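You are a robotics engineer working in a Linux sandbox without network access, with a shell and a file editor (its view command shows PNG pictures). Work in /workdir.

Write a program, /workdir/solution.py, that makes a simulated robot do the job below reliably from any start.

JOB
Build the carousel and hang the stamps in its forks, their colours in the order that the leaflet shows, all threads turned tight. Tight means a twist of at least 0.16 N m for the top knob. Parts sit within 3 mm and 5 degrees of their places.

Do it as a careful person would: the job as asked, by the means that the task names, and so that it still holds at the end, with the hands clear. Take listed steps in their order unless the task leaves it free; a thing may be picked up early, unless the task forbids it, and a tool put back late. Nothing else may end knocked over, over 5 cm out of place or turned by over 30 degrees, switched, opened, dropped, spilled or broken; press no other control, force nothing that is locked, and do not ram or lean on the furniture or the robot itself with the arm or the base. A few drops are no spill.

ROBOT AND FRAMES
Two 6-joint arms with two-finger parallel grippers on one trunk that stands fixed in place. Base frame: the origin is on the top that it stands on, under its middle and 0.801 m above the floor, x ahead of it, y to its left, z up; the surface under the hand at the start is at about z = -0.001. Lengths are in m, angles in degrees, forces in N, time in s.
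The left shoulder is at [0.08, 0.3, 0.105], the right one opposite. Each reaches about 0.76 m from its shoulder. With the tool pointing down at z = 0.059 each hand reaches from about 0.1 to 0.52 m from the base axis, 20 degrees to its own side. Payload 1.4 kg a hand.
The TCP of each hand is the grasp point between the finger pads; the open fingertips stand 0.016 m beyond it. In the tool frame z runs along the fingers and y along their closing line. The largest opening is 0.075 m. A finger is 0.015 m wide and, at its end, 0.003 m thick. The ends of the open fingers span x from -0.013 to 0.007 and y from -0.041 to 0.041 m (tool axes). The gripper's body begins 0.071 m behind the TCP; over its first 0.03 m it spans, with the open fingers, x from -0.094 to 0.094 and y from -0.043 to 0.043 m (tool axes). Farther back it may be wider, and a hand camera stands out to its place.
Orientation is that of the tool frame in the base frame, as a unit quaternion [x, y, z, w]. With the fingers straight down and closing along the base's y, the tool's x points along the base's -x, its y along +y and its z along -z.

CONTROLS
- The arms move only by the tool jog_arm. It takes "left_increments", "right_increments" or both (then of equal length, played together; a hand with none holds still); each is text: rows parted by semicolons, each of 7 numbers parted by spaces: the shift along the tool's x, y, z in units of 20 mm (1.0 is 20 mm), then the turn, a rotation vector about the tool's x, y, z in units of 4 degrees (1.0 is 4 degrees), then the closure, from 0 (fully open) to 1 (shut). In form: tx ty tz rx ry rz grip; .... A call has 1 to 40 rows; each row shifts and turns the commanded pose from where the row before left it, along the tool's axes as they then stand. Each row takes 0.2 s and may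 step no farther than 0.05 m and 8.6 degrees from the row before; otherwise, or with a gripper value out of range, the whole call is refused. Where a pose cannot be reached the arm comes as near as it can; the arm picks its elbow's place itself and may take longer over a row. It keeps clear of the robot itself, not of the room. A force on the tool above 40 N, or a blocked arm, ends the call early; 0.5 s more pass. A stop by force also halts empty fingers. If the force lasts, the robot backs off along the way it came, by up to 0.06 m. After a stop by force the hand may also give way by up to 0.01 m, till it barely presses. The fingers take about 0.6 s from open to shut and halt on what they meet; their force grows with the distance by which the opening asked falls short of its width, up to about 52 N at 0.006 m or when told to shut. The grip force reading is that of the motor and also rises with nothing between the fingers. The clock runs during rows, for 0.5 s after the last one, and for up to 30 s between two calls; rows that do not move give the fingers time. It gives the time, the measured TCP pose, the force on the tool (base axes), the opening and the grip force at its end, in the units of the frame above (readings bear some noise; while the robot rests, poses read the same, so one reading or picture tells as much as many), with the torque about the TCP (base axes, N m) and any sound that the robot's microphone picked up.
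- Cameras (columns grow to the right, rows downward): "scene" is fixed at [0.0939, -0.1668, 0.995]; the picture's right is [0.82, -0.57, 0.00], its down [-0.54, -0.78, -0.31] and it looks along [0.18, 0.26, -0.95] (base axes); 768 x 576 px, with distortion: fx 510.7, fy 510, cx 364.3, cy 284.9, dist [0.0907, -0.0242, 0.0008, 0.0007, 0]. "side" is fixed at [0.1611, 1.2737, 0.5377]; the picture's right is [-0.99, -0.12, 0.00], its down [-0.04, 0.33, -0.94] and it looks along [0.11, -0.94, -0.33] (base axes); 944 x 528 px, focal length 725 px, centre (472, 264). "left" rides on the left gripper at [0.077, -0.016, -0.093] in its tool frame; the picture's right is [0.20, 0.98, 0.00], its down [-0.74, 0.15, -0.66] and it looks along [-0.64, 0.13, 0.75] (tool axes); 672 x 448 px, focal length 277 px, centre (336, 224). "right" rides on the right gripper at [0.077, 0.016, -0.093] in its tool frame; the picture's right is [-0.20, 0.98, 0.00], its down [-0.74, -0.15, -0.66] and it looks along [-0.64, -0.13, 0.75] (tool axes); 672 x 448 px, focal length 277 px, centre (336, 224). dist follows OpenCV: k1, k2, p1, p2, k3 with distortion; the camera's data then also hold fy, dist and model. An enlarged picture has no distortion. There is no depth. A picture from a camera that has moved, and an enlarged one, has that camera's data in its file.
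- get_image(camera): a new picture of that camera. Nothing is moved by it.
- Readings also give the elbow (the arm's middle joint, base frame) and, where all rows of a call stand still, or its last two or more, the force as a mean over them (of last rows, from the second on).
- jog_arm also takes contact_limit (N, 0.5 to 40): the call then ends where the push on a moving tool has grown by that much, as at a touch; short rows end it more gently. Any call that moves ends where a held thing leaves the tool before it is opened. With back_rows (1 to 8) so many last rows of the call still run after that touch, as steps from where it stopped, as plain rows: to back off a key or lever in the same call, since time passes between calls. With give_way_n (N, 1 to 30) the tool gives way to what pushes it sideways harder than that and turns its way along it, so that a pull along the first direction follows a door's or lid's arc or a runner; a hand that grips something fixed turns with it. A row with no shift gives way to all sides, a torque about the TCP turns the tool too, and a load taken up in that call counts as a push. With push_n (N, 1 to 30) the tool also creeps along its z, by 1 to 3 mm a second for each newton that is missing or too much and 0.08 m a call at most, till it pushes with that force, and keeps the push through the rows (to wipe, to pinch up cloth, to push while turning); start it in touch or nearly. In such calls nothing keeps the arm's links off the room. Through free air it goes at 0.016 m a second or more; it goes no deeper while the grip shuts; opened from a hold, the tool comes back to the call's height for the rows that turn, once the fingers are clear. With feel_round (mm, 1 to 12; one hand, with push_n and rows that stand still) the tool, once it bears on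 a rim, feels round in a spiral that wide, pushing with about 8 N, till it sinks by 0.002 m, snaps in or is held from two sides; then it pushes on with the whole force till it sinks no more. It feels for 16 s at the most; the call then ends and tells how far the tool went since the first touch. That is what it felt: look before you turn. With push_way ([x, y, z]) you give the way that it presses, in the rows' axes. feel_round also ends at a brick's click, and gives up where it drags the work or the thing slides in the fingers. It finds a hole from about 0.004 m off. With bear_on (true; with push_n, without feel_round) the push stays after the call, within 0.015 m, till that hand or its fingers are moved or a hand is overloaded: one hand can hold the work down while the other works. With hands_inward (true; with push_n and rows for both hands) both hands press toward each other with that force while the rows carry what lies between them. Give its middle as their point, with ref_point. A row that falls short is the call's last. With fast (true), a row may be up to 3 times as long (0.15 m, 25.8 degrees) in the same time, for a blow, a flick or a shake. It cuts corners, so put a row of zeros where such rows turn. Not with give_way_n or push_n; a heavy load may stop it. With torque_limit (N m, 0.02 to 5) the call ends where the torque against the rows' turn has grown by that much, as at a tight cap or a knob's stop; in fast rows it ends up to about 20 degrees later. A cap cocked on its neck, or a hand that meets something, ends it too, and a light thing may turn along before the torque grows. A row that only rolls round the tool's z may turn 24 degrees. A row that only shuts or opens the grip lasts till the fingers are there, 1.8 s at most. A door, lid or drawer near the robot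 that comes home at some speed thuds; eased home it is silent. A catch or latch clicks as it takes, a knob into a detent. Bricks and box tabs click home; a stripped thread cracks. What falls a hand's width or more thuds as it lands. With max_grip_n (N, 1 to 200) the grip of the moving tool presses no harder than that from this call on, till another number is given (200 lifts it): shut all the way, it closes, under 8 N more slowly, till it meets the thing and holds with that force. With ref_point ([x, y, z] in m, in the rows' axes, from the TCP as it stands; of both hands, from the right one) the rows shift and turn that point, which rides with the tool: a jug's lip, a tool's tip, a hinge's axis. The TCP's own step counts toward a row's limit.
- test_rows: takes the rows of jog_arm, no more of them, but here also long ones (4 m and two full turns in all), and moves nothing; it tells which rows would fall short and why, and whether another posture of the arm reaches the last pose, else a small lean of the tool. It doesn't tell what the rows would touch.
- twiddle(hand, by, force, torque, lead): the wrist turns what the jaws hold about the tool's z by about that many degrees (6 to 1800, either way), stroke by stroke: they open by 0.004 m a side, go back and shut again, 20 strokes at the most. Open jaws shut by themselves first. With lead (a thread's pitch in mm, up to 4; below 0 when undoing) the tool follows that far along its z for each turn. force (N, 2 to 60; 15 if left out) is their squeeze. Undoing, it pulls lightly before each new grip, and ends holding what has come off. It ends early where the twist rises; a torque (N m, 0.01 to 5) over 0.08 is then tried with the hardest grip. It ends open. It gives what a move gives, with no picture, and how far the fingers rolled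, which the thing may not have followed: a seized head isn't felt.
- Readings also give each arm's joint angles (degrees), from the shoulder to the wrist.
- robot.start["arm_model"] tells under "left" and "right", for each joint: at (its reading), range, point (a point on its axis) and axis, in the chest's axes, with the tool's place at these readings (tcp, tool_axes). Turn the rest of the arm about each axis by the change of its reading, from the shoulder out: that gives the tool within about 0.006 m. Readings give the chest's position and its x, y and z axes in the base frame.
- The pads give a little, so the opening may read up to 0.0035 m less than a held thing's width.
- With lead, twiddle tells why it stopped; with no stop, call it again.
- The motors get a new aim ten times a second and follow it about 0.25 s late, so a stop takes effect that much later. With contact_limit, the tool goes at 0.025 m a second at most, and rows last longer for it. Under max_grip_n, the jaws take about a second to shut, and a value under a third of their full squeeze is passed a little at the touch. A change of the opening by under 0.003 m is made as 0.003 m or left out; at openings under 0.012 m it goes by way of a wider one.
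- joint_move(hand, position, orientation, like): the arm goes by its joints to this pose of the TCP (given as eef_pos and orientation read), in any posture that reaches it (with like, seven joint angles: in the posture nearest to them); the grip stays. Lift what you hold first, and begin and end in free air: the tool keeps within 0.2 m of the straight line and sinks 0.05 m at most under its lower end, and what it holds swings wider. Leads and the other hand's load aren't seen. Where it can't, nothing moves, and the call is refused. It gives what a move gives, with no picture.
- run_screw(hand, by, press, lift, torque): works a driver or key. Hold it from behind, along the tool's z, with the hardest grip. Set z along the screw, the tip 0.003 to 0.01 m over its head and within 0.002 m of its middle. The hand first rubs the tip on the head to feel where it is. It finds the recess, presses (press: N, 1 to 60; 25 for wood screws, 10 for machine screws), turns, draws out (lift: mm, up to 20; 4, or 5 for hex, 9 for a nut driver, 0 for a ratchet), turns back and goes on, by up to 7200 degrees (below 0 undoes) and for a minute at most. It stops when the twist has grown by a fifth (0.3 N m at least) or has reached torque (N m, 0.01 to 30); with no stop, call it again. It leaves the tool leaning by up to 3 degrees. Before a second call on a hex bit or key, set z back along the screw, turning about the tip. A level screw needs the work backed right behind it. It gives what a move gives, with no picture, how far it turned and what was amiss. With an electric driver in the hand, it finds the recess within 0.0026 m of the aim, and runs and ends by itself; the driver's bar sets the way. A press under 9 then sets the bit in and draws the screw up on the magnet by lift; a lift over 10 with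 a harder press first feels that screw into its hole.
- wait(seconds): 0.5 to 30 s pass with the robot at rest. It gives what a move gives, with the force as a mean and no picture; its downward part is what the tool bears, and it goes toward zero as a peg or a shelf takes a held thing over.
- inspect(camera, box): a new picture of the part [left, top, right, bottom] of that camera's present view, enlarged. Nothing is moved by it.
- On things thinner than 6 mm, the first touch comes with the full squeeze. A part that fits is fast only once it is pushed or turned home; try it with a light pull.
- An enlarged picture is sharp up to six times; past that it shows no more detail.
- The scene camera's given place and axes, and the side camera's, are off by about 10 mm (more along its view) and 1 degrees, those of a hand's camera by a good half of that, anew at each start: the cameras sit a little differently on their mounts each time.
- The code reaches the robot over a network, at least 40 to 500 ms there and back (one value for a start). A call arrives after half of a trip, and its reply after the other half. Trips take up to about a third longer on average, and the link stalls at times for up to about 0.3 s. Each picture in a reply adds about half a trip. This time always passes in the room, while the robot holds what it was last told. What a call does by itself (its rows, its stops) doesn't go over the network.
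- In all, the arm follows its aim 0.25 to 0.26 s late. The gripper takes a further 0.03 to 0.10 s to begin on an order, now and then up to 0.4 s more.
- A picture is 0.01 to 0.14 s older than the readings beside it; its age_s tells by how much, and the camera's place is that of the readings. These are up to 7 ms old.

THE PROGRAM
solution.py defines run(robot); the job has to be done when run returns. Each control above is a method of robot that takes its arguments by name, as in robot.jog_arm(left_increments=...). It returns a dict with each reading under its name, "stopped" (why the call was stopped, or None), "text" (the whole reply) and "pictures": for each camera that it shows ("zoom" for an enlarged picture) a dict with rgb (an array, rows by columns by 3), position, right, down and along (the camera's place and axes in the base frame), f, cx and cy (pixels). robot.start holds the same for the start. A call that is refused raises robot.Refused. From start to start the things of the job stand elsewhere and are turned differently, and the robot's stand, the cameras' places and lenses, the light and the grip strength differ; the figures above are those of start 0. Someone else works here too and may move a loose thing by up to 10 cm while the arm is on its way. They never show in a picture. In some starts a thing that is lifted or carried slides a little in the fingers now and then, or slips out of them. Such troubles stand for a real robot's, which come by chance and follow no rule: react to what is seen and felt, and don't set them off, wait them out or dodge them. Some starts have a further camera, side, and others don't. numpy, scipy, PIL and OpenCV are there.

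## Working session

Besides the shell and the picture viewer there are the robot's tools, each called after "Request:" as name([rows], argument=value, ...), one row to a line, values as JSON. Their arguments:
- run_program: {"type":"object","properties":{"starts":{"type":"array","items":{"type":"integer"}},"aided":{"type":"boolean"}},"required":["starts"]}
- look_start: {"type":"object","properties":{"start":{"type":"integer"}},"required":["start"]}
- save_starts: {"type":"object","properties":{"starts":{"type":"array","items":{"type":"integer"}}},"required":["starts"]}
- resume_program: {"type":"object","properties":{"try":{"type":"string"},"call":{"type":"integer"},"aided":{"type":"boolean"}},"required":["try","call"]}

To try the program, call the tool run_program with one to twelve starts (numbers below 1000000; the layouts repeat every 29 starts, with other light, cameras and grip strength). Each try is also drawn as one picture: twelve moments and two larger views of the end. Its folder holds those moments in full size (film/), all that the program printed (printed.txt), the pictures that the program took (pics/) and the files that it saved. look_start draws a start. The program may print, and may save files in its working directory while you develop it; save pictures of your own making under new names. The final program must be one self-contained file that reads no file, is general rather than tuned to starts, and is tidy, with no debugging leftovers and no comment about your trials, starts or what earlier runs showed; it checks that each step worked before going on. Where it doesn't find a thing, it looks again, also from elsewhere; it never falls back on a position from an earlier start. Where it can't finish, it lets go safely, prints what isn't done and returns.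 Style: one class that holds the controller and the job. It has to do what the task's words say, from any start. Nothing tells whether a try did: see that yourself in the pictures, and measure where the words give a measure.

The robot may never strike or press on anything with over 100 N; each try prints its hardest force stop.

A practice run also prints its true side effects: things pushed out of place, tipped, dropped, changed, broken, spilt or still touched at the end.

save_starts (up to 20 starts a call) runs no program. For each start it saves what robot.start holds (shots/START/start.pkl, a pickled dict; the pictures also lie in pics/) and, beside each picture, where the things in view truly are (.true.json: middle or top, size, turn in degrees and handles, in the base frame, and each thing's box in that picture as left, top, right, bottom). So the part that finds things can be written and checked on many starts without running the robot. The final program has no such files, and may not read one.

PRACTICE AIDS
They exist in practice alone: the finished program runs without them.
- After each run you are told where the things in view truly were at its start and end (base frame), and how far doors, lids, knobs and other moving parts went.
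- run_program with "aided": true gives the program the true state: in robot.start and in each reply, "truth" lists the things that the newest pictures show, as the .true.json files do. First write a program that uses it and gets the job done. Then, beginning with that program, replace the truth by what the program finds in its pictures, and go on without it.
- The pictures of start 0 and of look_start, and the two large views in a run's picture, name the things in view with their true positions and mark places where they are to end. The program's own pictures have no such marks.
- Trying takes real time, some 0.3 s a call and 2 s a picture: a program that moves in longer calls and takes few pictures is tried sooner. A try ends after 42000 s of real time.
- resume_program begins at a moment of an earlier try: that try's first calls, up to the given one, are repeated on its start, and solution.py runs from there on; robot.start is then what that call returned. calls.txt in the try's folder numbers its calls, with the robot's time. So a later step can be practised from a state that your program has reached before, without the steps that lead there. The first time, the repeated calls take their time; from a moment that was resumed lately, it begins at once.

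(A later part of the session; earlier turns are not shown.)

```bash
cd /workdir && cat src/50_handle.py
```

```text
    # ------------------------------------------------------------------- planning

    def stack_height(self):
        return BOSS + sum(STACK[thing.kind] for thing in self.held_by(self.foot))

    def rod_goals(self, thing):
        """Where a part may be let go on the rod: as low as the gripper's body allows."""
        height, period = self.stack_height(), KINDS[thing.kind].period or 10
        falls = [ROD_TOP - 0.004 - height] if thing.kind == "knob" else np.arange(0.001, 0.056, 0.006)
        first = bearing(self.foot.pose[:3, 3] - arm_base("left")) + period / 2
        return [Record(pose=shift(self.foot.pose[:3, 3] + (height + fall) * UP) @ turn(UP, first + yaw),
                       cost=fall / 0.01 + abs(wrap(yaw, period)) / 10, spin=0,
                       entry=(ROD_TOP + 0.018 - height - fall) * UP, exit=(0.06, 0.005))
                for yaw in range(0, 360, 10) for fall in falls if height + fall < ROD_TOP - 0.003]

    def fork_goals(self, stamp):
        """Where a stamp may be hung, each with the spin that its wheel needs beforehand."""
        wheel = self.part(stamp.kind.replace("stamp", "wheel"))
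        colours, period = self.order[wheel.kind], KINDS[wheel.kind].period
        forks, spins, goals = range(0, 360, period), [0], []
        for other in self.held_by(wheel):
            steps = colours.index(stamp.paint) - colours.index(other.paint)
            forks, spins = [other.fork + steps * period], range(-150, 181, 30)
        bother = 30 if in_hand(stamp) else 4
        for fork, spin, side in product(forks, spins, (90, -90)):
            seat = shift(FORK_RADIUS[wheel.kind] * heading(fork) + (PLATE - UNDER_HEAD) * UP)
            seat = seat @ turn(UP, fork + side)
            frame = upright(self.pose_of(wheel)) @ turn(UP, spin)
            goals.append(Record(pose=frame @ seat, cost=bother * bool(spin) + abs(spin) / 50, spin=spin,
                                entry=0.034 * frame[:3, :3] @ heading(fork) + RAISED * UP,
                                exit=(0.025, 0.03), wheel=wheel, fork=fork, seat=seat))
        return goals

    def goals(self, thing):
        return self.rod_goals(thing) if thing.kind in STACK else self.fork_goals(thing)

    def plan(self, thing, goals, any_grip=True):
        """The best hand, grasp and goal for bringing a thing to one of the goals, or None."""
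        if in_hand(thing):
            as_held = 0, 0, self.tool(thing.holder), thing.pose
            return self.plan_with(thing, goals, thing.grip, [as_held])
        pose = self.pose_of(thing)
        plans = (self.plan_with(thing, goals, grip, grasps_for(thing.kind, pose, grip))
                 for grip in grips_for(thing.kind, pose)[:None if any_grip and not thing.holder else 1])
        return next(filter(None, plans), None)

    def plan_with(self, thing, goals, grip, ways):
        """The cheapest way to take a grip and reach a goal with room all round, or None."""
        @lru_cache(maxsize=None)
        def obstacles(hand, spin):
            body = goals[0].wheel if spin else self.foot
            with self.supposing(body, body.holder, self.pose_of(body) @ turn(UP, spin)):
                return self.obstacles(hand, [thing], True)

        @lru_cache(maxsize=None)
        def crowding(hand, joints, opening, spin, grasp):
            load = grasp is not None and Record(kind=thing.kind, pose=grasps[grasp])
            gap = self.clearance(hand, np.array(joints), obstacles(hand, spin), opening, load)
            return (max(0.018 - gap, 0) / 0.007) ** 2 if gap > (0.003 if held else 0.0055) else np.inf

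        held, best = in_hand(thing), Record(cost=np.inf)
        reaches = lru_cache(maxsize=None)(self.reaches)
        grasp_costs, openings, tools, grasps = map(np.array, zip(*ways))
        taking = np.array([picking_path(tool) for tool in tools])
        seats = np.array([goal.pose for goal in goals]) @ inv(grasps)[:, None]
        entries = np.array([shift(goal.entry) for goal in goals])
        placing = np.stack([seats, entries @ seats, withdrawn(seats, *goals[0].exit)], 2)
        goal_costs = obliqueness(seats, entries[:, :3, 3]) + [goal.cost for goal in goals]
        for hand in [thing.holder] if held else [hand for hand in SIDE if not self.load(hand)]:
            take, place = self.joints_for(hand, taking), self.joints_for(hand, placing)
            costs = (strain(place, 4 * held) + self.dislike(hand, place)).max(-1) + goal_costs
            if not held:
                costs += (grasp_costs + (strain(take) + self.dislike(hand, take)).max(-1))[:, None]
            for i, j in zip(*np.unravel_index(np.argsort(costs, axis=None), costs.shape)):
                cost = costs[i, j]
                if cost >= best.cost:
                    break
                approach = [] if held else take[i]
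                checks = [(joints, openings[i], 0, None) for joints in approach]
                checks += [(joints, grip.width + RELEASE, goals[j].spin, grasp)
                           for joints, grasp in zip(place[i, j], (None, i, None))]
                for joints, *state in checks:
                    if cost < best.cost:
                        cost += crowding(hand, tuple(joints.round(1)), *state)
                if cost < best.cost and all(reaches(hand, tuple(joints)) for joints in approach[::-1]):
                    best = Record(cost=cost, hand=hand, thing=thing, tool=tools[i], grasp=grasps[i],
                                  grip=grip, opening=openings[i], goal=goals[j])
        return best if best.cost < np.inf else None

    # -------------------------------------------------------------------- picking

    def see(self, hand, thing):
        """Measure a thing with a hand's camera. Tell whether it was there."""
        shape = shape_of(thing.kind)
        point = apply(self.pose_of(thing), shape.middle)
        return bool(self.measure([hand], thing, [], point, min(shape.size + 0.018, 0.075)))

    def pick(self, plan, lift=0.04):
        """Take a thing as planned and lift it."""
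        hand, thing, arm, grip = plan.hand, plan.thing, self.arms[plan.hand], plan.grip
        thing.grip = grip
        self.rest(OTHER[hand])
        self.go(hand, self.joints_for(hand, picking_path(plan.tool)[0]), plan.opening)
        self.put(thing, thing.holder, plan.tool @ plan.grasp)
        spot = apply(self.pose_of(thing), grip.height * UP)
        for stage in (1, 2):
            if not self.see(hand, thing):
                thing.misses.append(apply(self.pose_of(thing), KINDS[thing.kind].spot * UP))
                raise RuntimeError(f"the {thing.name} is not where it was")
            path = picking_path(shift(apply(self.pose_of(thing), grip.height * UP) - spot) @ plan.tool)
            arm.way_out = path[stage - 1::-1]
            if not self.steer(hand, path[stage], slack=3 - stage):
                raise RuntimeError(f"the hand met something on its way to the {thing.name}")
        self.set_opening(hand, 0)
        if not self.holds(hand, thing):
            self.set_opening(hand, plan.opening)
            raise RuntimeError(f"the fingers missed the {thing.name}")
        self.put(thing, hand, self.pose_of(thing))
        thing.misses, arm.way_out = [], [shift(lift * UP) @ path[2]]
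        self.back_out(hand)
        if not self.see(hand, thing):
            raise RuntimeError(f"the {thing.name} lies askew in the fingers")

    def let_go(self, hand, goal):
        self.release(hand)
        self.arms[hand].way_out = [withdrawn(self.tool(hand), *goal.exit)]
        with suppress(RuntimeError):
            self.back_out(hand)

    @contextmanager
    def placing(self, thing, goal):
        """Carry a thing to a goal's entry. Let go at the end, also if it slipped in by itself."""
        hand = thing.holder
        self.rest(OTHER[hand])
        self.go(hand, self.joints_for(hand, shift(goal.entry) @ goal.pose @ inv(thing.pose)))
        try:
            yield hand
        except RuntimeError:
            if self.load(hand):
                raise
        self.let_go(hand, goal)

    # ------------------------------------------------------------ parts on the rod

    def rod_top(self):
        return apply(self.foot.pose, ROD_TOP * UP)

    def watch(self, hand, point):
        """Bring a free hand's camera to where it sees a point from nearby."""
        outward = SIDE[hand] * bearing(point - arm_base(hand))
        obstacles, distance, choices = self.obstacles(hand), norm((point - arm_base(hand))[:2]), []
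        gaps, asides, tilts = (0.15, 0.19, 0.23, 0.11), (0, 15, -15, 30, -30, 42), (48, 40, 56)
        for gap, aside, tilt in product(gaps, asides, tilts):
            joints = posture(hand, outward + aside, max(distance - gap, 0.15), point[2] + 0.035, tilt)
            room = self.clearance(hand, joints, obstacles, FULL_OPENING)
            if joint_margin(joints) > 4 and room > 0.02:
                faults = np.abs([gap - 0.16, aside, tilt - 47, max(0.04 - room, 0)])
                cost = sum(faults / (0.03, 20, 20, 0.004)) + self.dislike(hand, joints)
                choices.append((cost, tuple(joints)))
        for _, joints in sorted(choices)[:6]:
            with suppress(RuntimeError):
                return self.go(hand, np.array(joints), FULL_OPENING)

    def on_axis(self, thing, height):
        """The tool's pose that holds its load on the rod's axis at a height."""
        on_foot = upright(inv(self.foot.pose) @ self.pose_of(thing))
        on_foot[:3, 3] = height * UP
        return self.foot.pose @ on_foot @ inv(thing.pose)

    def sight_rod(self, hand, thing):
        """Measure a held part against the rod's top, and return its pose in the foot's frame."""
        below = self.held_by(self.foot) if thing.kind == "knob" else []
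        parts = [self.foot] + [other for other in below if other.kind == "small wheel"]
        seen = self.measure([hand, OTHER[hand]], thing, parts, self.rod_top(), 0.055)
        if thing not in seen or len(seen) < 2:
            raise RuntimeError(f"the {thing.name} is not seen at the rod")
        return inv(self.foot.pose) @ self.pose_of(thing)

    def centre_over_rod(self, hand, thing):
        """Bring a held part's bore right over the rod's top."""
        for number in range(8):
            seen = self.sight_rod(hand, thing)
            if number and norm(seen[:2, 3]) < (0.7 + 0.1 * number) * MM and lean(seen) < 1.2:
                return
            self.steer(hand, self.on_axis(thing, ROD_TOP + 0.005), 0.003)
        raise RuntimeError(f"the {thing.name} does not come to rest over the rod")

    def let_down(self, hand, thing, low, stride):
        """Lower a part along the rod. Where it catches, lift it and try a little to one side."""
        high, left = self.height_of(thing), self.tool(hand)[:3, 1]
        for ahead, aside in WIGGLES:
            wiggle = shift((aside * left + ahead * np.cross(left, UP)) * MM)
            for height in np.linspace(high, low, int(abs(high - low) / stride) + 2):
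                went = self.glide(hand, wiggle @ self.on_axis(thing, height), stride / 2)
                if not went or self.height_of(thing) > height + 0.0025 + stride / 6:
                    high = self.height_of(thing) + 0.005
                    break
            else:
                return True
        return False

    def slide_on(self, thing, goal):
        """Put a held part over the rod and let it down to its place."""
        low = (goal.pose - self.foot.pose)[2, 3]
        with self.placing(thing, goal) as hand:
            self.watch(OTHER[hand], self.rod_top())
            self.centre_over_rod(hand, thing)
            self.arms[hand].way_out = [shift(0.012 * UP) @ self.tool(hand)]
            self.let_down(hand, thing, max(low, ROD_TOP - 0.008), 0.0035)
            seen = self.sight_rod(hand, thing)
            if seen[2, 3] > max(low, ROD_TOP - 0.006) + 0.003 or norm(seen[:2, 3]) > 0.0025:
                raise RuntimeError(f"the {thing.name} did not go over the rod")
            for height, stride in ((SHOULDER - 0.006, 0.0035), (low, 0.015)):
                if low < ROD_TOP - 0.008 and not self.let_down(hand, thing, max(low, height), stride):
                    if self.height_of(thing) > min(low + 0.02, SHOULDER - 0.004):
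                        raise RuntimeError(f"the {thing.name} sticks on the rod")
        self.put_on_rod(thing, ROD_TOP - 0.005 if thing.kind == "knob" else self.stack_height())
        self.confirm_on_rod([hand, OTHER[hand]], thing)

    def put_on_rod(self, thing, height):
        self.put(thing, self.foot, upright(self.pose_of(thing)))
        thing.pose[:3, 3] = height * UP

    def confirm_on_rod(self, cameras, thing):
        """Check that one of the cameras sees a part on the rod where it is believed to sit."""
        height, thing.doubtful = thing.pose[2, 3], True
        for camera in cameras:
            view = self.look(camera, apply(self.pose_of(thing), STACK[thing.kind] * UP), 0.055)
            match = self.match(view, thing)
            if match.score > 0.52 and norm(match.step[:3]) < 0.009 and lean(match.pose) < 6:
                self.put(thing, self.foot, match.pose)
                self.put_on_rod(thing, height)
                thing.doubtful = False
                return
        raise RuntimeError(f"the {thing.name} is not in its place")

    # ------------------------------------------------------------------- the knob

    def at_knob(self, facing, tilt, up=0):
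        point = apply(self.pose_of(self.part("knob")), (GRIPS["knob"].height + up) * UP)
        return tool_pose(point, facing, tilt) @ inv(shift(GRIPS["knob"].point))

    def best_stroke(self):
        """The hand, the tilt and the clockwise facings of the longest stroke on the knob."""
        strokes = []
        for hand, tilt in product(SIDE, (28, 34, 40, 46)):
            obstacles = self.obstacles(hand, [self.part("knob")], True)
            middle, facings = bearing(self.foot.pose[:3, 3] - arm_base(hand)), set()
            for way in (1, -1):
                for facing in middle + way * np.arange(0, 61, 7.5):
                    joints, above = (self.joints_for(hand, self.at_knob(facing, tilt, up))
                                     for up in (0, 0.03))
                    if (min(joint_margin(joints), joint_margin(above) + 5) < 8
                            or self.clearance(hand, joints, obstacles, 0.04) < 0.012):
                        break
                    facings.add(facing)
            reach = norm(self.foot.pose[:3, 3] - arm_base(hand))
            strokes.append((len(facings) - tilt / 20 - 5 * reach, hand, tilt, sorted(facings)[::-1]))
        _, hand, tilt, facings = max(strokes)
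        if len(facings) < 5:
            raise RuntimeError("the knob cannot be reached for turning")
        return hand, tilt, facings

    def thread_left(self, hand):
        """Measure the carousel's place, and how high the knob still stands over the small wheel."""
        knob, wheel = self.part("knob"), self.part("small wheel")
        seen = self.measure([hand], knob, [wheel], apply(self.foot.pose, 0.195 * UP), 0.055)
        self.put_on_rod(knob, knob.pose[2, 3])
        if len(seen) < 2:
            raise RuntimeError("the knob is not seen on the rod")
        return knob.pose[2, 3] - self.stack_height()

    def stroke(self, hand, tilt, facings, push, rows):
        """Grip the knob and turn it, pressing down so that the foot stays put.

        Return the twists that were read, one for every so many rows.
        """
        knob, twists = self.part("knob"), []
        self.steer(hand, self.at_knob(facings[0], tilt), slack=1.4)
        self.set_opening(hand, 0)
        gripped = self.holds(hand, knob)
        postures = [self.joints_for(hand, self.at_knob(facing, tilt)) for facing in facings]
        if gripped:
            aims = [pressing(hand, joints, push) for joints in postures]
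            self.play(hand, aims[:1], 0.005)
            for first in range(1, len(aims), rows):
                self.play(hand, aims[first:first + rows], 0.06)
                twists.append(self.reply[hand + "_torque"][2])
            self.play(hand, postures[-1:], 0.005)
        self.set_opening(hand, IDLE_OPENING)
        if not gripped:
            raise RuntimeError("the fingers missed the knob")
        return twists

    def screw_down(self):
        """Turn the knob home, stroke by stroke, till it takes well over the twist asked for."""
        hand, tilt, facings = self.best_stroke()
        arm, running = self.arms[hand], []
        self.rest(OTHER[hand])
        self.go(hand, self.joints_for(hand, self.at_knob(facings[0], tilt, 0.03)))
        arm.way_out = [self.tool(hand)]
        for _ in range(70):
            left, friction = self.thread_left(hand), np.percentile(running or [0], 40)
            if len(running) > 3 and running[-1] > friction + 0.75 * TIGHT:
                slowly = np.linspace(facings[0], facings[0] - 18, 7)
                twist = np.median(self.stroke(hand, tilt, slowly, 11, 1)[2:]) - friction
                self.glide(hand, self.at_knob(facings[0], tilt))
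                if twist > 1.6 * TIGHT:
                    self.tight = min(left, self.thread_left(hand)) < 0.002
                    break
            running += self.stroke(hand, tilt, facings, 6, len(facings) if left > 0.0015 else 4)
            way_back = [self.joints_for(hand, self.at_knob(facing, tilt)) for facing in facings[::-1]]
            self.play(hand, way_back, 0.06)
        self.back_out(hand)
        if not self.tight:
            raise RuntimeError("the knob does not go tight")

    # ------------------------------------------------------------------ the stamps

    def at_fork(self, stamp, goal, out, up):
        """The tool's pose that holds a stamp so far outside and above its seat."""
        wheel = self.pose_of(goal.wheel)
        head = upright(wheel @ goal.seat @ shift(UNDER_HEAD * UP))
        away = out * unit(wheel[:3, :3] @ heading(goal.fork) * (1, 1, 0)) + up * UP
        return shift(away) @ head @ shift(-UNDER_HEAD * UP) @ inv(stamp.pose)

    def sight_fork(self, hand, stamp, goal):
        """Measure a stamp against its wheel, and return the step from its seat to where it is."""
        head = shift(UNDER_HEAD * UP)
        point = (apply(self.pose_of(stamp), 0.036 * UP) * 2 + self.pose_of(goal.wheel)[:3, 3]) / 3
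        if len(self.measure([hand], stamp, [goal.wheel], point, 0.07)) < 2:
            raise RuntimeError(f"the {stamp.name} is not seen at the {goal.wheel.name}")
        return offset(goal.seat @ head, inv(self.pose_of(goal.wheel)) @ self.pose_of(stamp) @ head)

    def lower_into_fork(self, hand, stamp, goal):
        self.arms[hand].way_out = [self.at_fork(stamp, goal, out, RAISED) for out in (0, 0.034)]
        self.sight_fork(hand, stamp, goal)
        self.steer(hand, self.at_fork(stamp, goal, SEATED, 0.003), 0.003)
        self.glide(hand, self.at_fork(stamp, goal, SEATED, 0.0005), 0.002)

    def put_in_fork(self, stamp, goal):
        self.put(stamp, goal.wheel, self.pose_of(stamp))
        stamp.fork, stamp.doubtful = goal.fork, True

    def confirm_hung(self, hand, stamp, goal):
        """Check that a stamp hangs in its fork. It stays doubtful if it needs setting straight."""
        miss = self.sight_fork(hand, stamp, goal)
        if norm(miss[:3]) > 0.016:
            raise RuntimeError(f"the {stamp.name} is not in its fork")
        camera = inv(self.pose_of(goal.wheel)) @ self.camera_pose(hand)
        sight = apply(stamp.pose, UNDER_HEAD * UP) - camera[:3, 3]
        outward = (miss[:3] - sight * miss[2] / min(sight[2], -0.03)) @ heading(goal.fork)
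        errors = outward / 0.0025, norm(miss[:3]) / 0.006, norm(miss[3:5]) / 4, abs(miss[5]) / 3.3
        stamp.doubtful = max(errors) > 1 + 0.15 * stamp.rounds
        stamp.rounds += stamp.doubtful

    def hang(self, stamp, goal):
        """Slide a held stamp's neck into its fork from outside, and let its head down on it."""
        with self.placing(stamp, goal) as hand:
            for _ in range(2):
                if abs(self.sight_fork(hand, stamp, goal)[:3] @ heading(goal.fork + 90)) > 0.016:
                    raise RuntimeError(f"the {goal.wheel.name} has turned")
                self.steer(hand, self.at_fork(stamp, goal, 0.025, RAISED), 0.004)
            self.arms[hand].way_out = [self.tool(hand)]
            self.glide(hand, self.at_fork(stamp, goal, 0.0015, RAISED), 0.003)
            self.lower_into_fork(hand, stamp, goal)
        self.put_in_fork(stamp, goal)
        self.confirm_hung(hand, stamp, goal)

    def lead_round(self, stamps, spin):
        """Take one of the hanging stamps, spin its wheel by it and set it straight in its fork."""
        plans = [self.plan(stamp, [goal for goal in self.fork_goals(stamp)
                                   if goal.spin == spin and goal.seat[:3, 0] @ stamp.pose[:3, 0] > 0])
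                 for stamp in stamps]
        plan = min(filter(None, plans), key=lambda plan: plan.cost, default=None)
        if plan is None:
            return False
        hand, stamp, goal = plan.hand, plan.thing, plan.goal
        try:
            self.pick(plan, 0.005)
            self.sight_fork(hand, stamp, goal)
            if not self.plan(stamp, [goal]):
                raise RuntimeError(f"the {stamp.name} has turned in the fingers")
            start, axis = self.at_fork(stamp, goal, 0.0025, 0.005), self.foot.pose[:3, 3]
            self.play(hand, [self.joints_for(hand, turn(UP, angle, axis) @ start)
                             for angle in np.linspace(0, spin, abs(spin) // 3 + 1)])
            place = (inv(self.pose_of(goal.wheel)) @ self.pose_of(stamp))[:3, 3]
            goal.wheel.pose = goal.wheel.pose @ turn(UP, bearing(place) - goal.fork)
            self.lower_into_fork(hand, stamp, goal)
        finally:
            self.let_go(hand, goal)
            self.put_in_fork(stamp, goal)
        self.confirm_hung(hand, stamp, goal)
        return True

    # ------------------------------------------------------------- setting aside

    def free_places(self, thing):
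        """The best places on the work top that look flat and have room, each after its cost."""
        size = shape_of(thing.kind).size
        grid = np.array(list(product(np.arange(0.16, 0.42, 0.02), np.arange(-0.42, 0.5, 0.02), [0.0])))
        tree = cKDTree(np.vstack([apply(self.pose_of(other), shape_of(other.kind).cloud)[:, :2]
                                  for other in self.known() if other is not thing]))
        room = np.min([tree.query(grid[:, :2])[0], norm(grid - self.foot.pose[:3, 3], axis=1) - 0.09]
                      + [distance_to(self.fixtures, grid + up * UP) for up in (0, 0.13)], 0) - size
        self.park()
        uneven = uneven_places(self.look("scene", np.array([0.28, 0.04, 0]), 0.45))
        flat = np.array([cKDTree(points[::3]).query(grid)[0] for points in uneven])
        costs = (np.maximum(0.1 - room, 0) / 0.015 + norm(grid - (0.25, 0, 0), axis=1) / 0.08
                 + (1, 2, 3) @ (np.maximum(size + 0.02 - flat, 0) / 0.025 + 4 * (flat < 0.022)))
        places = []
        for k in np.argsort(costs):
            if room[k] > 0.015 and all(norm(grid[k] - other) > 0.08 for _, other in places):
                places.append((costs[k], grid[k]))
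        return places[:6]

    def table_goals(self, thing, places, rest):
        """The ways to set a thing down at the places. Laying it adds the cost of standing it up."""
        goals, lying = [], is_lying(rest)
        for (cost, place), yaw in product(places, range(0, 360, 20 if lying else 10)):
            goals.append(table_goal(shift(place + BOARD * UP) @ turn(UP, yaw) @ rest, cost))
            if lying:
                with self.supposing(thing, None, goals[-1].pose):
                    plan = self.plan(thing, self.table_goals(thing, [(0, place)], np.eye(4)), False)
                goals[-1].cost += plan.cost if plan else 30
        return goals

    def set_aside(self, thing, to_be_fitted=False):
        """Stand a thing at a free place, if asked at one from which it can be fitted.

        What cannot be stood up at once is laid there. Tell whether it could be done.
        """
        def fits_from(place):
            with self.supposing(thing, None, shift(place)):
                if to_be_fitted:
                    return self.plan(thing, self.goals(thing))
                return self.stays_in_reach(thing)

        if not thing.holder and not self.can_lift(thing):
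            return False
        places = self.free_places(thing)
        places = [pair for pair in places if fits_from(pair[1])] or places * bool(thing.holder)
        kind, pose = thing.kind, self.pose_of(thing)
        tipped = turn(self.frame_of(thing.holder)[:3, 1], -90 * (lean(pose) > 140)) @ pose
        rests = [np.eye(4), nearest_rest(kind, tipped), set_down(kind, pose)]
        if kind == "knob" and is_lying(pose):
            rests.insert(1, set_down(kind, turn(np.cross(UP, pose[:3, 2]), RIGHTING) @ upright(pose)))
        for rest in rests if places else ():
            goals = self.table_goals(thing, places, rest)
            plan = self.plan(thing, goals)
            if plan:
                if not thing.holder:
                    self.pick(plan)
                self.put_down(thing, (self.plan(thing, goals) or plan).goal)
                return True
        return False

    def make_room(self, thing):
        """Set aside a neighbour that may be in the way of lifting a thing. Tell whether one was."""
        def gap(other):
            places = [apply(self.pose_of(one), shape_of(one.kind).middle) for one in (thing, other)]
            return norm(places[0] - places[1])

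        others = [other for other in self.loose()
                  if other.pose is not None and other is not thing and other.kind not in FORKS]
        return not thing.holder and any(self.set_aside(other) for other in sorted(others, key=gap)
                                        if gap(other) < 0.12)

    def can_lift(self, thing):
        return bool(self.plan(thing, [table_goal(self.pose_of(thing), 0, 0)]))

    def stays_in_reach(self, thing):
        """Whether a loose thing can still be lifted when the carousel has grown to its full size."""
        sweep = self.new_thing("sweep", None)
        sweep.pose = self.foot.pose
        try:
            return self.can_lift(thing)
        finally:
            self.things.remove(sweep)

    def put_down(self, thing, goal):
        """Lower a held thing till the work top bears it, and let go."""
        with self.placing(thing, goal) as hand:
            self.see(hand, thing)
            for height in np.arange(0.005, -0.015, -0.002):
                tool = shift(height * UP) @ goal.pose @ inv(thing.pose)
                self.glide(hand, tool, 0.005)
                if height < 0 and self.tool(hand)[2, 3] > tool[2, 3] + 0.0025:
                    break
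        if lean(thing.pose) < 2 * RIGHTING:
            thing.pose = upright(thing.pose)
        if not self.see(hand, thing):
            raise RuntimeError(f"the {thing.name} did not stay where it was put")

    def headroom(self, places):
        """How much room a carousel has at the places, from the fixtures and the arms' shoulders."""
        return np.min([distance_to(self.fixtures, places + up * UP) for up in (0.1, 0.135, 0.2)]
                      + [norm(places - arm_base(hand), axis=-1) - 0.148 for hand in SIDE], 0)

    def shift_foot(self):
        """Take the foot by its rod and stand it nearby, on a flat place with room for the wheels."""
        foot, here, ticks = self.foot, self.foot.pose[:3, 3], np.linspace(-0.1, 0.1, 21)
        self.park()
        view, grid = self.look("scene", here, 0.2), here + block(ticks, ticks, [0])
        uneven = uneven_places(view)[2]
        uneven = uneven[~hidden(uneven, view.eye, "foot", foot.pose, 0.008)]
        bumps = cKDTree(uneven).query_ball_point(grid, 0.066, return_length=True)
        lack = np.maximum(1.3 * WHEEL_ROOM - self.headroom(grid), 0)
        costs = np.sqrt(bumps) + lack / 0.004 + norm(grid - here, axis=1) / 0.02
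        goals = [table_goal(shift(grid[k]), costs[k], 0.04) for k in costs.argsort()[:8]]
        plan = self.plan(foot, goals)
        if plan is None:
            raise RuntimeError("the foot is cramped and cannot be moved")
        try:
            self.pick(plan, 0.012)
            tool = shift(plan.goal.pose[:3, 3] - here) @ plan.tool
            self.steer(plan.hand, shift(0.003 * UP) @ tool, 0.004)
            self.glide(plan.hand, shift(-0.003 * UP) @ tool, 0.002)
        finally:
            self.let_go(plan.hand, plan.goal)
            foot.pose = shift(apply(foot.pose, foot.grip.height * UP) * (1, 1, 0))
        self.take_stock()
```

```bash
cd /workdir && cat src/30_motion.py
```

```text
# ----------------------------------------------------------------- controller

def in_hand(thing):
    return isinstance(thing.holder, str)


class CarouselBuilder:
    """The controller and the job. A step that goes wrong raises RuntimeError and is tried anew."""

    def __init__(self, robot):
        self.robot, self.reply = robot, robot.start
        self.troubles = RuntimeError, ValueError, IndexError, cv2.error, robot.Refused
        self.arms = {}
        for hand in SIDE:
            mount = inv(self.told_pose(hand)) @ picture_pose(robot.start["pictures"][hand])
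            self.arms[hand] = Record(aim=self.joints(hand), opening=FULL_OPENING, offsets=np.zeros(6),
                                     stand=np.eye(4), told_mount=mount, mount=mount,
                                     way_out=[withdrawn(self.told_pose(hand), 0.045, 0.01)],
                                     errand=parked(hand), setbacks=[])
        self.scene_error, self.calibrations = np.eye(4), 0
        self.fixtures, self.floor, self.caution = robot_fixtures(np.eye(4)), 0.09, 0.045
        self.machines, self.pegs = np.array([-UP]), []
        self.things, self.unseen, self.unchecked, self.order, self.tight = [], [], [], {}, False
        self.foot = self.new_thing("foot", "bottle green")

    def new_thing(self, kind, paint):
        name = f"{paint} stamp" if "stamp" in kind else kind
        thing = Record(number=len(self.things), name=name, kind=kind, paint=paint, pose=None,
                       grip=GRIPS.get(kind), holder=None, fork=None, doubtful=False,
                       rounds=0, moves=0, misses=[])
        self.things.append(thing)
        return thing

    # ------------------------------------------------------------- the arms' state

    def told_pose(self, hand):
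        pose = shift(self.reply[hand + "_eef_pos"])
        pose[:3, :3] = Rotation.from_quat(self.reply[hand + "_orientation"]).as_matrix()
        return pose

    def joints(self, hand):
        return arm_joints(hand, self.told_pose(hand))

    def frames(self, hand, joints):
        return self.arms[hand].stand @ arm_frames(hand, joints + self.arms[hand].offsets)[0]

    def tool(self, hand):
        return self.frames(hand, self.joints(hand))[-1]

    def joints_for(self, hand, tool):
        return arm_joints(hand, inv(self.arms[hand].stand) @ tool) - self.arms[hand].offsets

    def width(self, hand):
        return self.reply[hand + "_width"]

    def load(self, hand):
        return next((thing for thing in self.things if thing.holder == hand), None)

    # ----------------------------------------------------------- the things' state

    def frame_of(self, holder):
        """The pose of what holds a thing: a hand, another thing or, with None, the work top."""
        if holder is None:
            return np.eye(4)
        return self.tool(holder) if isinstance(holder, str) else self.pose_of(holder)

    def pose_of(self, thing):
        return self.frame_of(thing.holder) @ thing.pose

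    def height_of(self, thing):
        return (self.pose_of(thing) - self.foot.pose)[2, 3]

    def put(self, thing, holder, pose):
        """Note where a thing is and what holds it."""
        thing.holder, thing.pose = holder, inv(self.frame_of(holder)) @ pose

    def known(self):
        return [thing for thing in self.things if thing.pose is not None]

    def part(self, kind):
        return next(thing for thing in self.things if thing.kind == kind)

    def held_by(self, holder):
        return [thing for thing in self.things if thing.holder == holder]

    def fitted(self):
        return [thing for thing in self.things if isinstance(thing.holder, Record)]

    def loose(self):
        return [thing for thing in self.held_by(None) if thing is not self.foot]

    @contextmanager
    def supposing(self, thing, holder, pose):
        """Take a thing to be elsewhere for a moment."""
        before = thing.holder, thing.pose
        self.put(thing, holder, pose)
        try:
            yield
        finally:
            thing.holder, thing.pose = before

    # ------------------------------------------------------------------ clearance

    def obstacles(self, hand, without=(), working=False):
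        """What a hand has to keep clear of.

        At work the other arm makes way, and the fingers may go down to the top.
        """
        clouds = [apply(self.pose_of(thing), shape_of(thing.kind).cloud) for thing in self.known()
                  if thing.holder != hand and thing not in without]
        frames = self.frames(OTHER[hand], parked(OTHER[hand]) if working else self.joints(OTHER[hand]))
        near, far = link_balls(frames)
        gripper = moved_balls(frames[-1], gripper_balls(OTHER[hand], self.arms[OTHER[hand]].opening))
        balls = np.vstack([near, far, gripper[gripper[:, 3] > 0], gripper[gripper[:, 3] < 0][::12]])
        return Record(tree=cKDTree(np.vstack([*clouds, *self.pegs, self.machines])), balls=balls,
                      floors=(BOARD, -1) if working else (self.floor, self.floor))

    def clearance(self, hand, joints, obstacles, opening=None, load=None):
        """The least gap between an arm in a posture, with its load, and anything else."""
        frames = self.frames(hand, joints)
        if opening is None:
            opening = load.grip.width if load else self.arms[hand].opening
        balls = gripper_balls(hand, opening)
        if load:
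            points = apply(load.pose, shape_of(load.kind).cloud[::7])
            balls = np.vstack([balls, np.c_[points, np.zeros(len(points))]])
        near, far = link_balls(frames)
        balls = np.vstack([far, moved_balls(frames[-1], balls)])
        centres, radii = balls[:, :3], balls[:, 3]
        own = (cdist(centres, near[:, :3]) - near[:, 3]).min(1) + 0.004
        own[:len(far)] = 1
        things, _ = obstacles.tree.query(centres, eps=0.1, distance_upper_bound=0.06 + self.caution)
        other_arm = (cdist(centres, obstacles.balls[:, :3]) - obstacles.balls[:, 3]).min(1) - 0.01
        others = np.min([things, other_arm, distance_to(self.fixtures, centres)], 0)
        height = centres[:, 2] - np.where(radii > 0, *obstacles.floors)
        return (np.min([own, others - self.caution, height], 0) - radii).min()

    def route(self, hand, goal, margin=MARGIN):
        """Postures that lead clear of everything to the goal, or None."""
        load, obstacles = self.load(hand), self.obstacles(hand)
        nodes = [self.joints(hand), goal]
        ends = [(end, self.clearance(hand, end, obstacles, load=load)) for end in nodes]
        for end in nodes[:2]:
            tool = self.frames(hand, end)[-1]
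            back = -heading(bearing(-tool[:3, 0]))
            for away, up in ((0, 0.04), (0, 0.1), (0.05, 0.05), (0.1, 0.03), (0.1, 0.12), (0, 0.18)):
                nodes.append(self.joints_for(hand, shift(away * back + up * UP) @ tool))
        for outward, shape in product(-np.linspace(nodes[0][0], goal[0], 3), WAYPOINTS):
            nodes.append(posture(hand, outward, *shape))
        nodes = nodes[:2] + [np.clip(node, *(JOINT_RANGE + (4, -4)).T) for node in nodes[2:]]

        @lru_cache(maxsize=None)
        def free(i, j):
            share, length = 0, travel(nodes[i], nodes[j]) + 1e-6
            while share < 1:
                joints = nodes[i] + share * (nodes[j] - nodes[i])
                needed = min([margin] + [gap - 1.5 * MM + margin * travel(end, joints) / 0.075
                                         for end, gap in ends])
                spare = self.clearance(hand, joints, obstacles, load=load) - needed
                if spare < 0:
                    return False
                share += np.clip(0.7 * spare, 0.008, 0.03) / length
            return True

        lengths = np.array([[travel(a, b) + 0.03 for b in nodes] for a in nodes])
        while True:
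            way, before = [1], dijkstra(lengths, indices=0, return_predecessors=True)[1]
            if before[1] < 0:
                return None
            while way[0]:
                way.insert(0, before[way[0]])
            legs, postures = list(zip(way, way[1:])), [nodes[k] for k in way[1:]]
            passed = next((k for k, leg in enumerate(legs) if not free(*leg)), len(legs))
            if passed == len(legs):
                passed = self.permitted(hand, postures)
            if passed == len(legs):
                return postures
            lengths[legs[passed]] = lengths[legs[passed][::-1]] = np.inf

    def test(self, hand, postures):
        """What the robot has to say against going through the postures."""
        arm = self.arms[hand]
        steps = steps_through(hand, [arm.aim, *postures])
        return self.robot.test_rows(**increments(hand, steps, arm.opening))["text"]

    def permitted(self, hand, postures):
        """How many of the postures an arm gets to, as the robot keeps clear of itself."""
        count, starts = 40 // len(postures), [self.arms[hand].aim] + postures
        aims = np.vstack([np.linspace(a, b, count + 1)[1:] for a, b in zip(starts, postures)])
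        short = re.search(r"fall short: row (\d+)", self.test(hand, aims))
        return (int(short[1]) - 1) // count if short else len(postures)

    def reaches(self, hand, joints):
        """Whether the robot lets an arm stand in a posture, which it is asked where that is near it."""
        ahead = self.frames(hand, joints)[-1, 0, 3]
        return ahead > 0.23 or "no clear posture" not in self.test(hand, joints + np.outer((0, 1), SAG))

    def dislike(self, hand, joints):
        """The cost of postures near those in which something has gone wrong."""
        distances = [travel(joints, other) for other in self.arms[hand].setbacks]
        return sum((6 * np.exp(-(far / 0.07) ** 2) for far in distances), np.zeros(joints.shape[:-1]))

    # --------------------------------------------------------------------- motion

    def play(self, hand, postures, stride=0.035):
        """Move through the postures, by about stride a row. Tell whether the move was completed."""
        arm, steps, completed = self.arms[hand], [], True
        for goal in postures:
            count = max(travel(arm.aim, goal) / stride, 1)
            while True:
                leg = steps_through(hand, np.linspace(arm.aim, goal, round(count) + 1))
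                if norm(leg[:, :3], axis=1).max() < 0.048 and norm(leg[:, 3:], axis=1).max() < 8.3:
                    break
                count = 1.15 * count + 1
            steps, arm.aim = [*steps, *leg], goal
        while steps and completed:
            self.reply = self.robot.jog_arm(**increments(hand, steps[:40], arm.opening))
            completed = not (self.reply["stopped"] or "out of reach" in self.reply["text"])
            steps = steps[40:]
        if not completed:
            arm.aim = self.joints(hand)
        thing = self.load(hand)
        if thing and not self.holds(hand, thing):
            self.release(hand)
            raise RuntimeError(f"the {thing.name} slipped out of the fingers")
        return completed

    def back_out(self, hand):
        """Leave a narrow place by the way that was noted on going in."""
        arm = self.arms[hand]
        while arm.way_out:
            self.glide(hand, arm.way_out.pop(0), 0.006)

    def go(self, hand, goal, opening=IDLE_OPENING):
        """Travel through free air to a posture, with the fingers so far open if they are empty."""
        arm = self.arms[hand]
        self.back_out(hand)
        arm.errand = goal
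        if not self.load(hand) and opening != arm.opening:
            if opening < arm.opening:
                self.set_opening(hand, opening)
            arm.opening = opening
        elif travel(arm.aim, goal) < 0.01:
            return
        postures = self.route(hand, goal) or self.route(hand, goal, MARGIN / 3)
        if postures is None:
            raise RuntimeError(f"the {hand} arm has no free way")
        if not self.play(hand, postures):
            raise RuntimeError(f"the {hand} arm was stopped on its way")
        self.settle(hand, 0.7)

    def rest(self, hand, berth=PARKING[0]):
        """Swing an arm out of the way, but not beyond the work top if it holds something."""
        self.go(hand, posture(hand, *(CARRYING if self.load(hand) else berth)))

    def park(self, berth=PARKING[0]):
        for hand in SIDE:
            self.rest(hand, berth)

    def glide(self, hand, goal, stride=0.008):
        """Move the tool straight to a pose. Tell whether the move was completed."""
        arm = self.arms[hand]
        start = self.frames(hand, arm.aim)[-1]
        step = offset(start, goal)
        count = int(max(norm(step[:3]) / stride, norm(step[3:]) / 5)) + 1
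        postures = [self.joints_for(hand, nudge(start, step * (k + 1) / count)) for k in range(count)]
        if min(map(joint_margin, postures)) < -1:
            raise RuntimeError(f"the {hand} arm cannot reach")
        return self.play(hand, postures)

    def steer(self, hand, goal, stride=0.008, slack=1):
        """Glide to a pose till the soft joints come to rest there. Tell whether they did."""
        for _ in range(4):
            if not self.glide(hand, goal, stride):
                return False
            self.settle(hand, 0.45)
            miss = offset(self.tool(hand), goal)
            blocked = norm(self.reply[hand + "_contact_force"]) > BLOCKING_FORCE
            if blocked or norm(miss / (MM, MM, 1.6 * MM, 1, 1, 1)) < slack:
                break
        return norm(miss[:3]) < 3 * MM

    def settle(self, hand, share):
        """Learn from where the joints have come to rest what they are truly aiming at."""
        arm = self.arms[hand]
        arm.aim = arm.aim + share * (self.joints(hand) - arm.aim)

    def set_opening(self, hand, opening):
        arm = self.arms[hand]
        arm.opening = opening
        self.play(hand, [arm.aim])

    def holds(self, hand, thing):
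        return -0.007 < self.width(hand) - thing.grip.width < 0.009

    def release(self, hand):
        """Open the fingers a little, and leave the load where it is."""
        thing = self.load(hand)
        if thing:
            self.put(thing, None, self.pose_of(thing))
            self.arms[hand].way_out = []
            self.set_opening(hand, max(thing.grip.width, self.width(hand)) + RELEASE)
```

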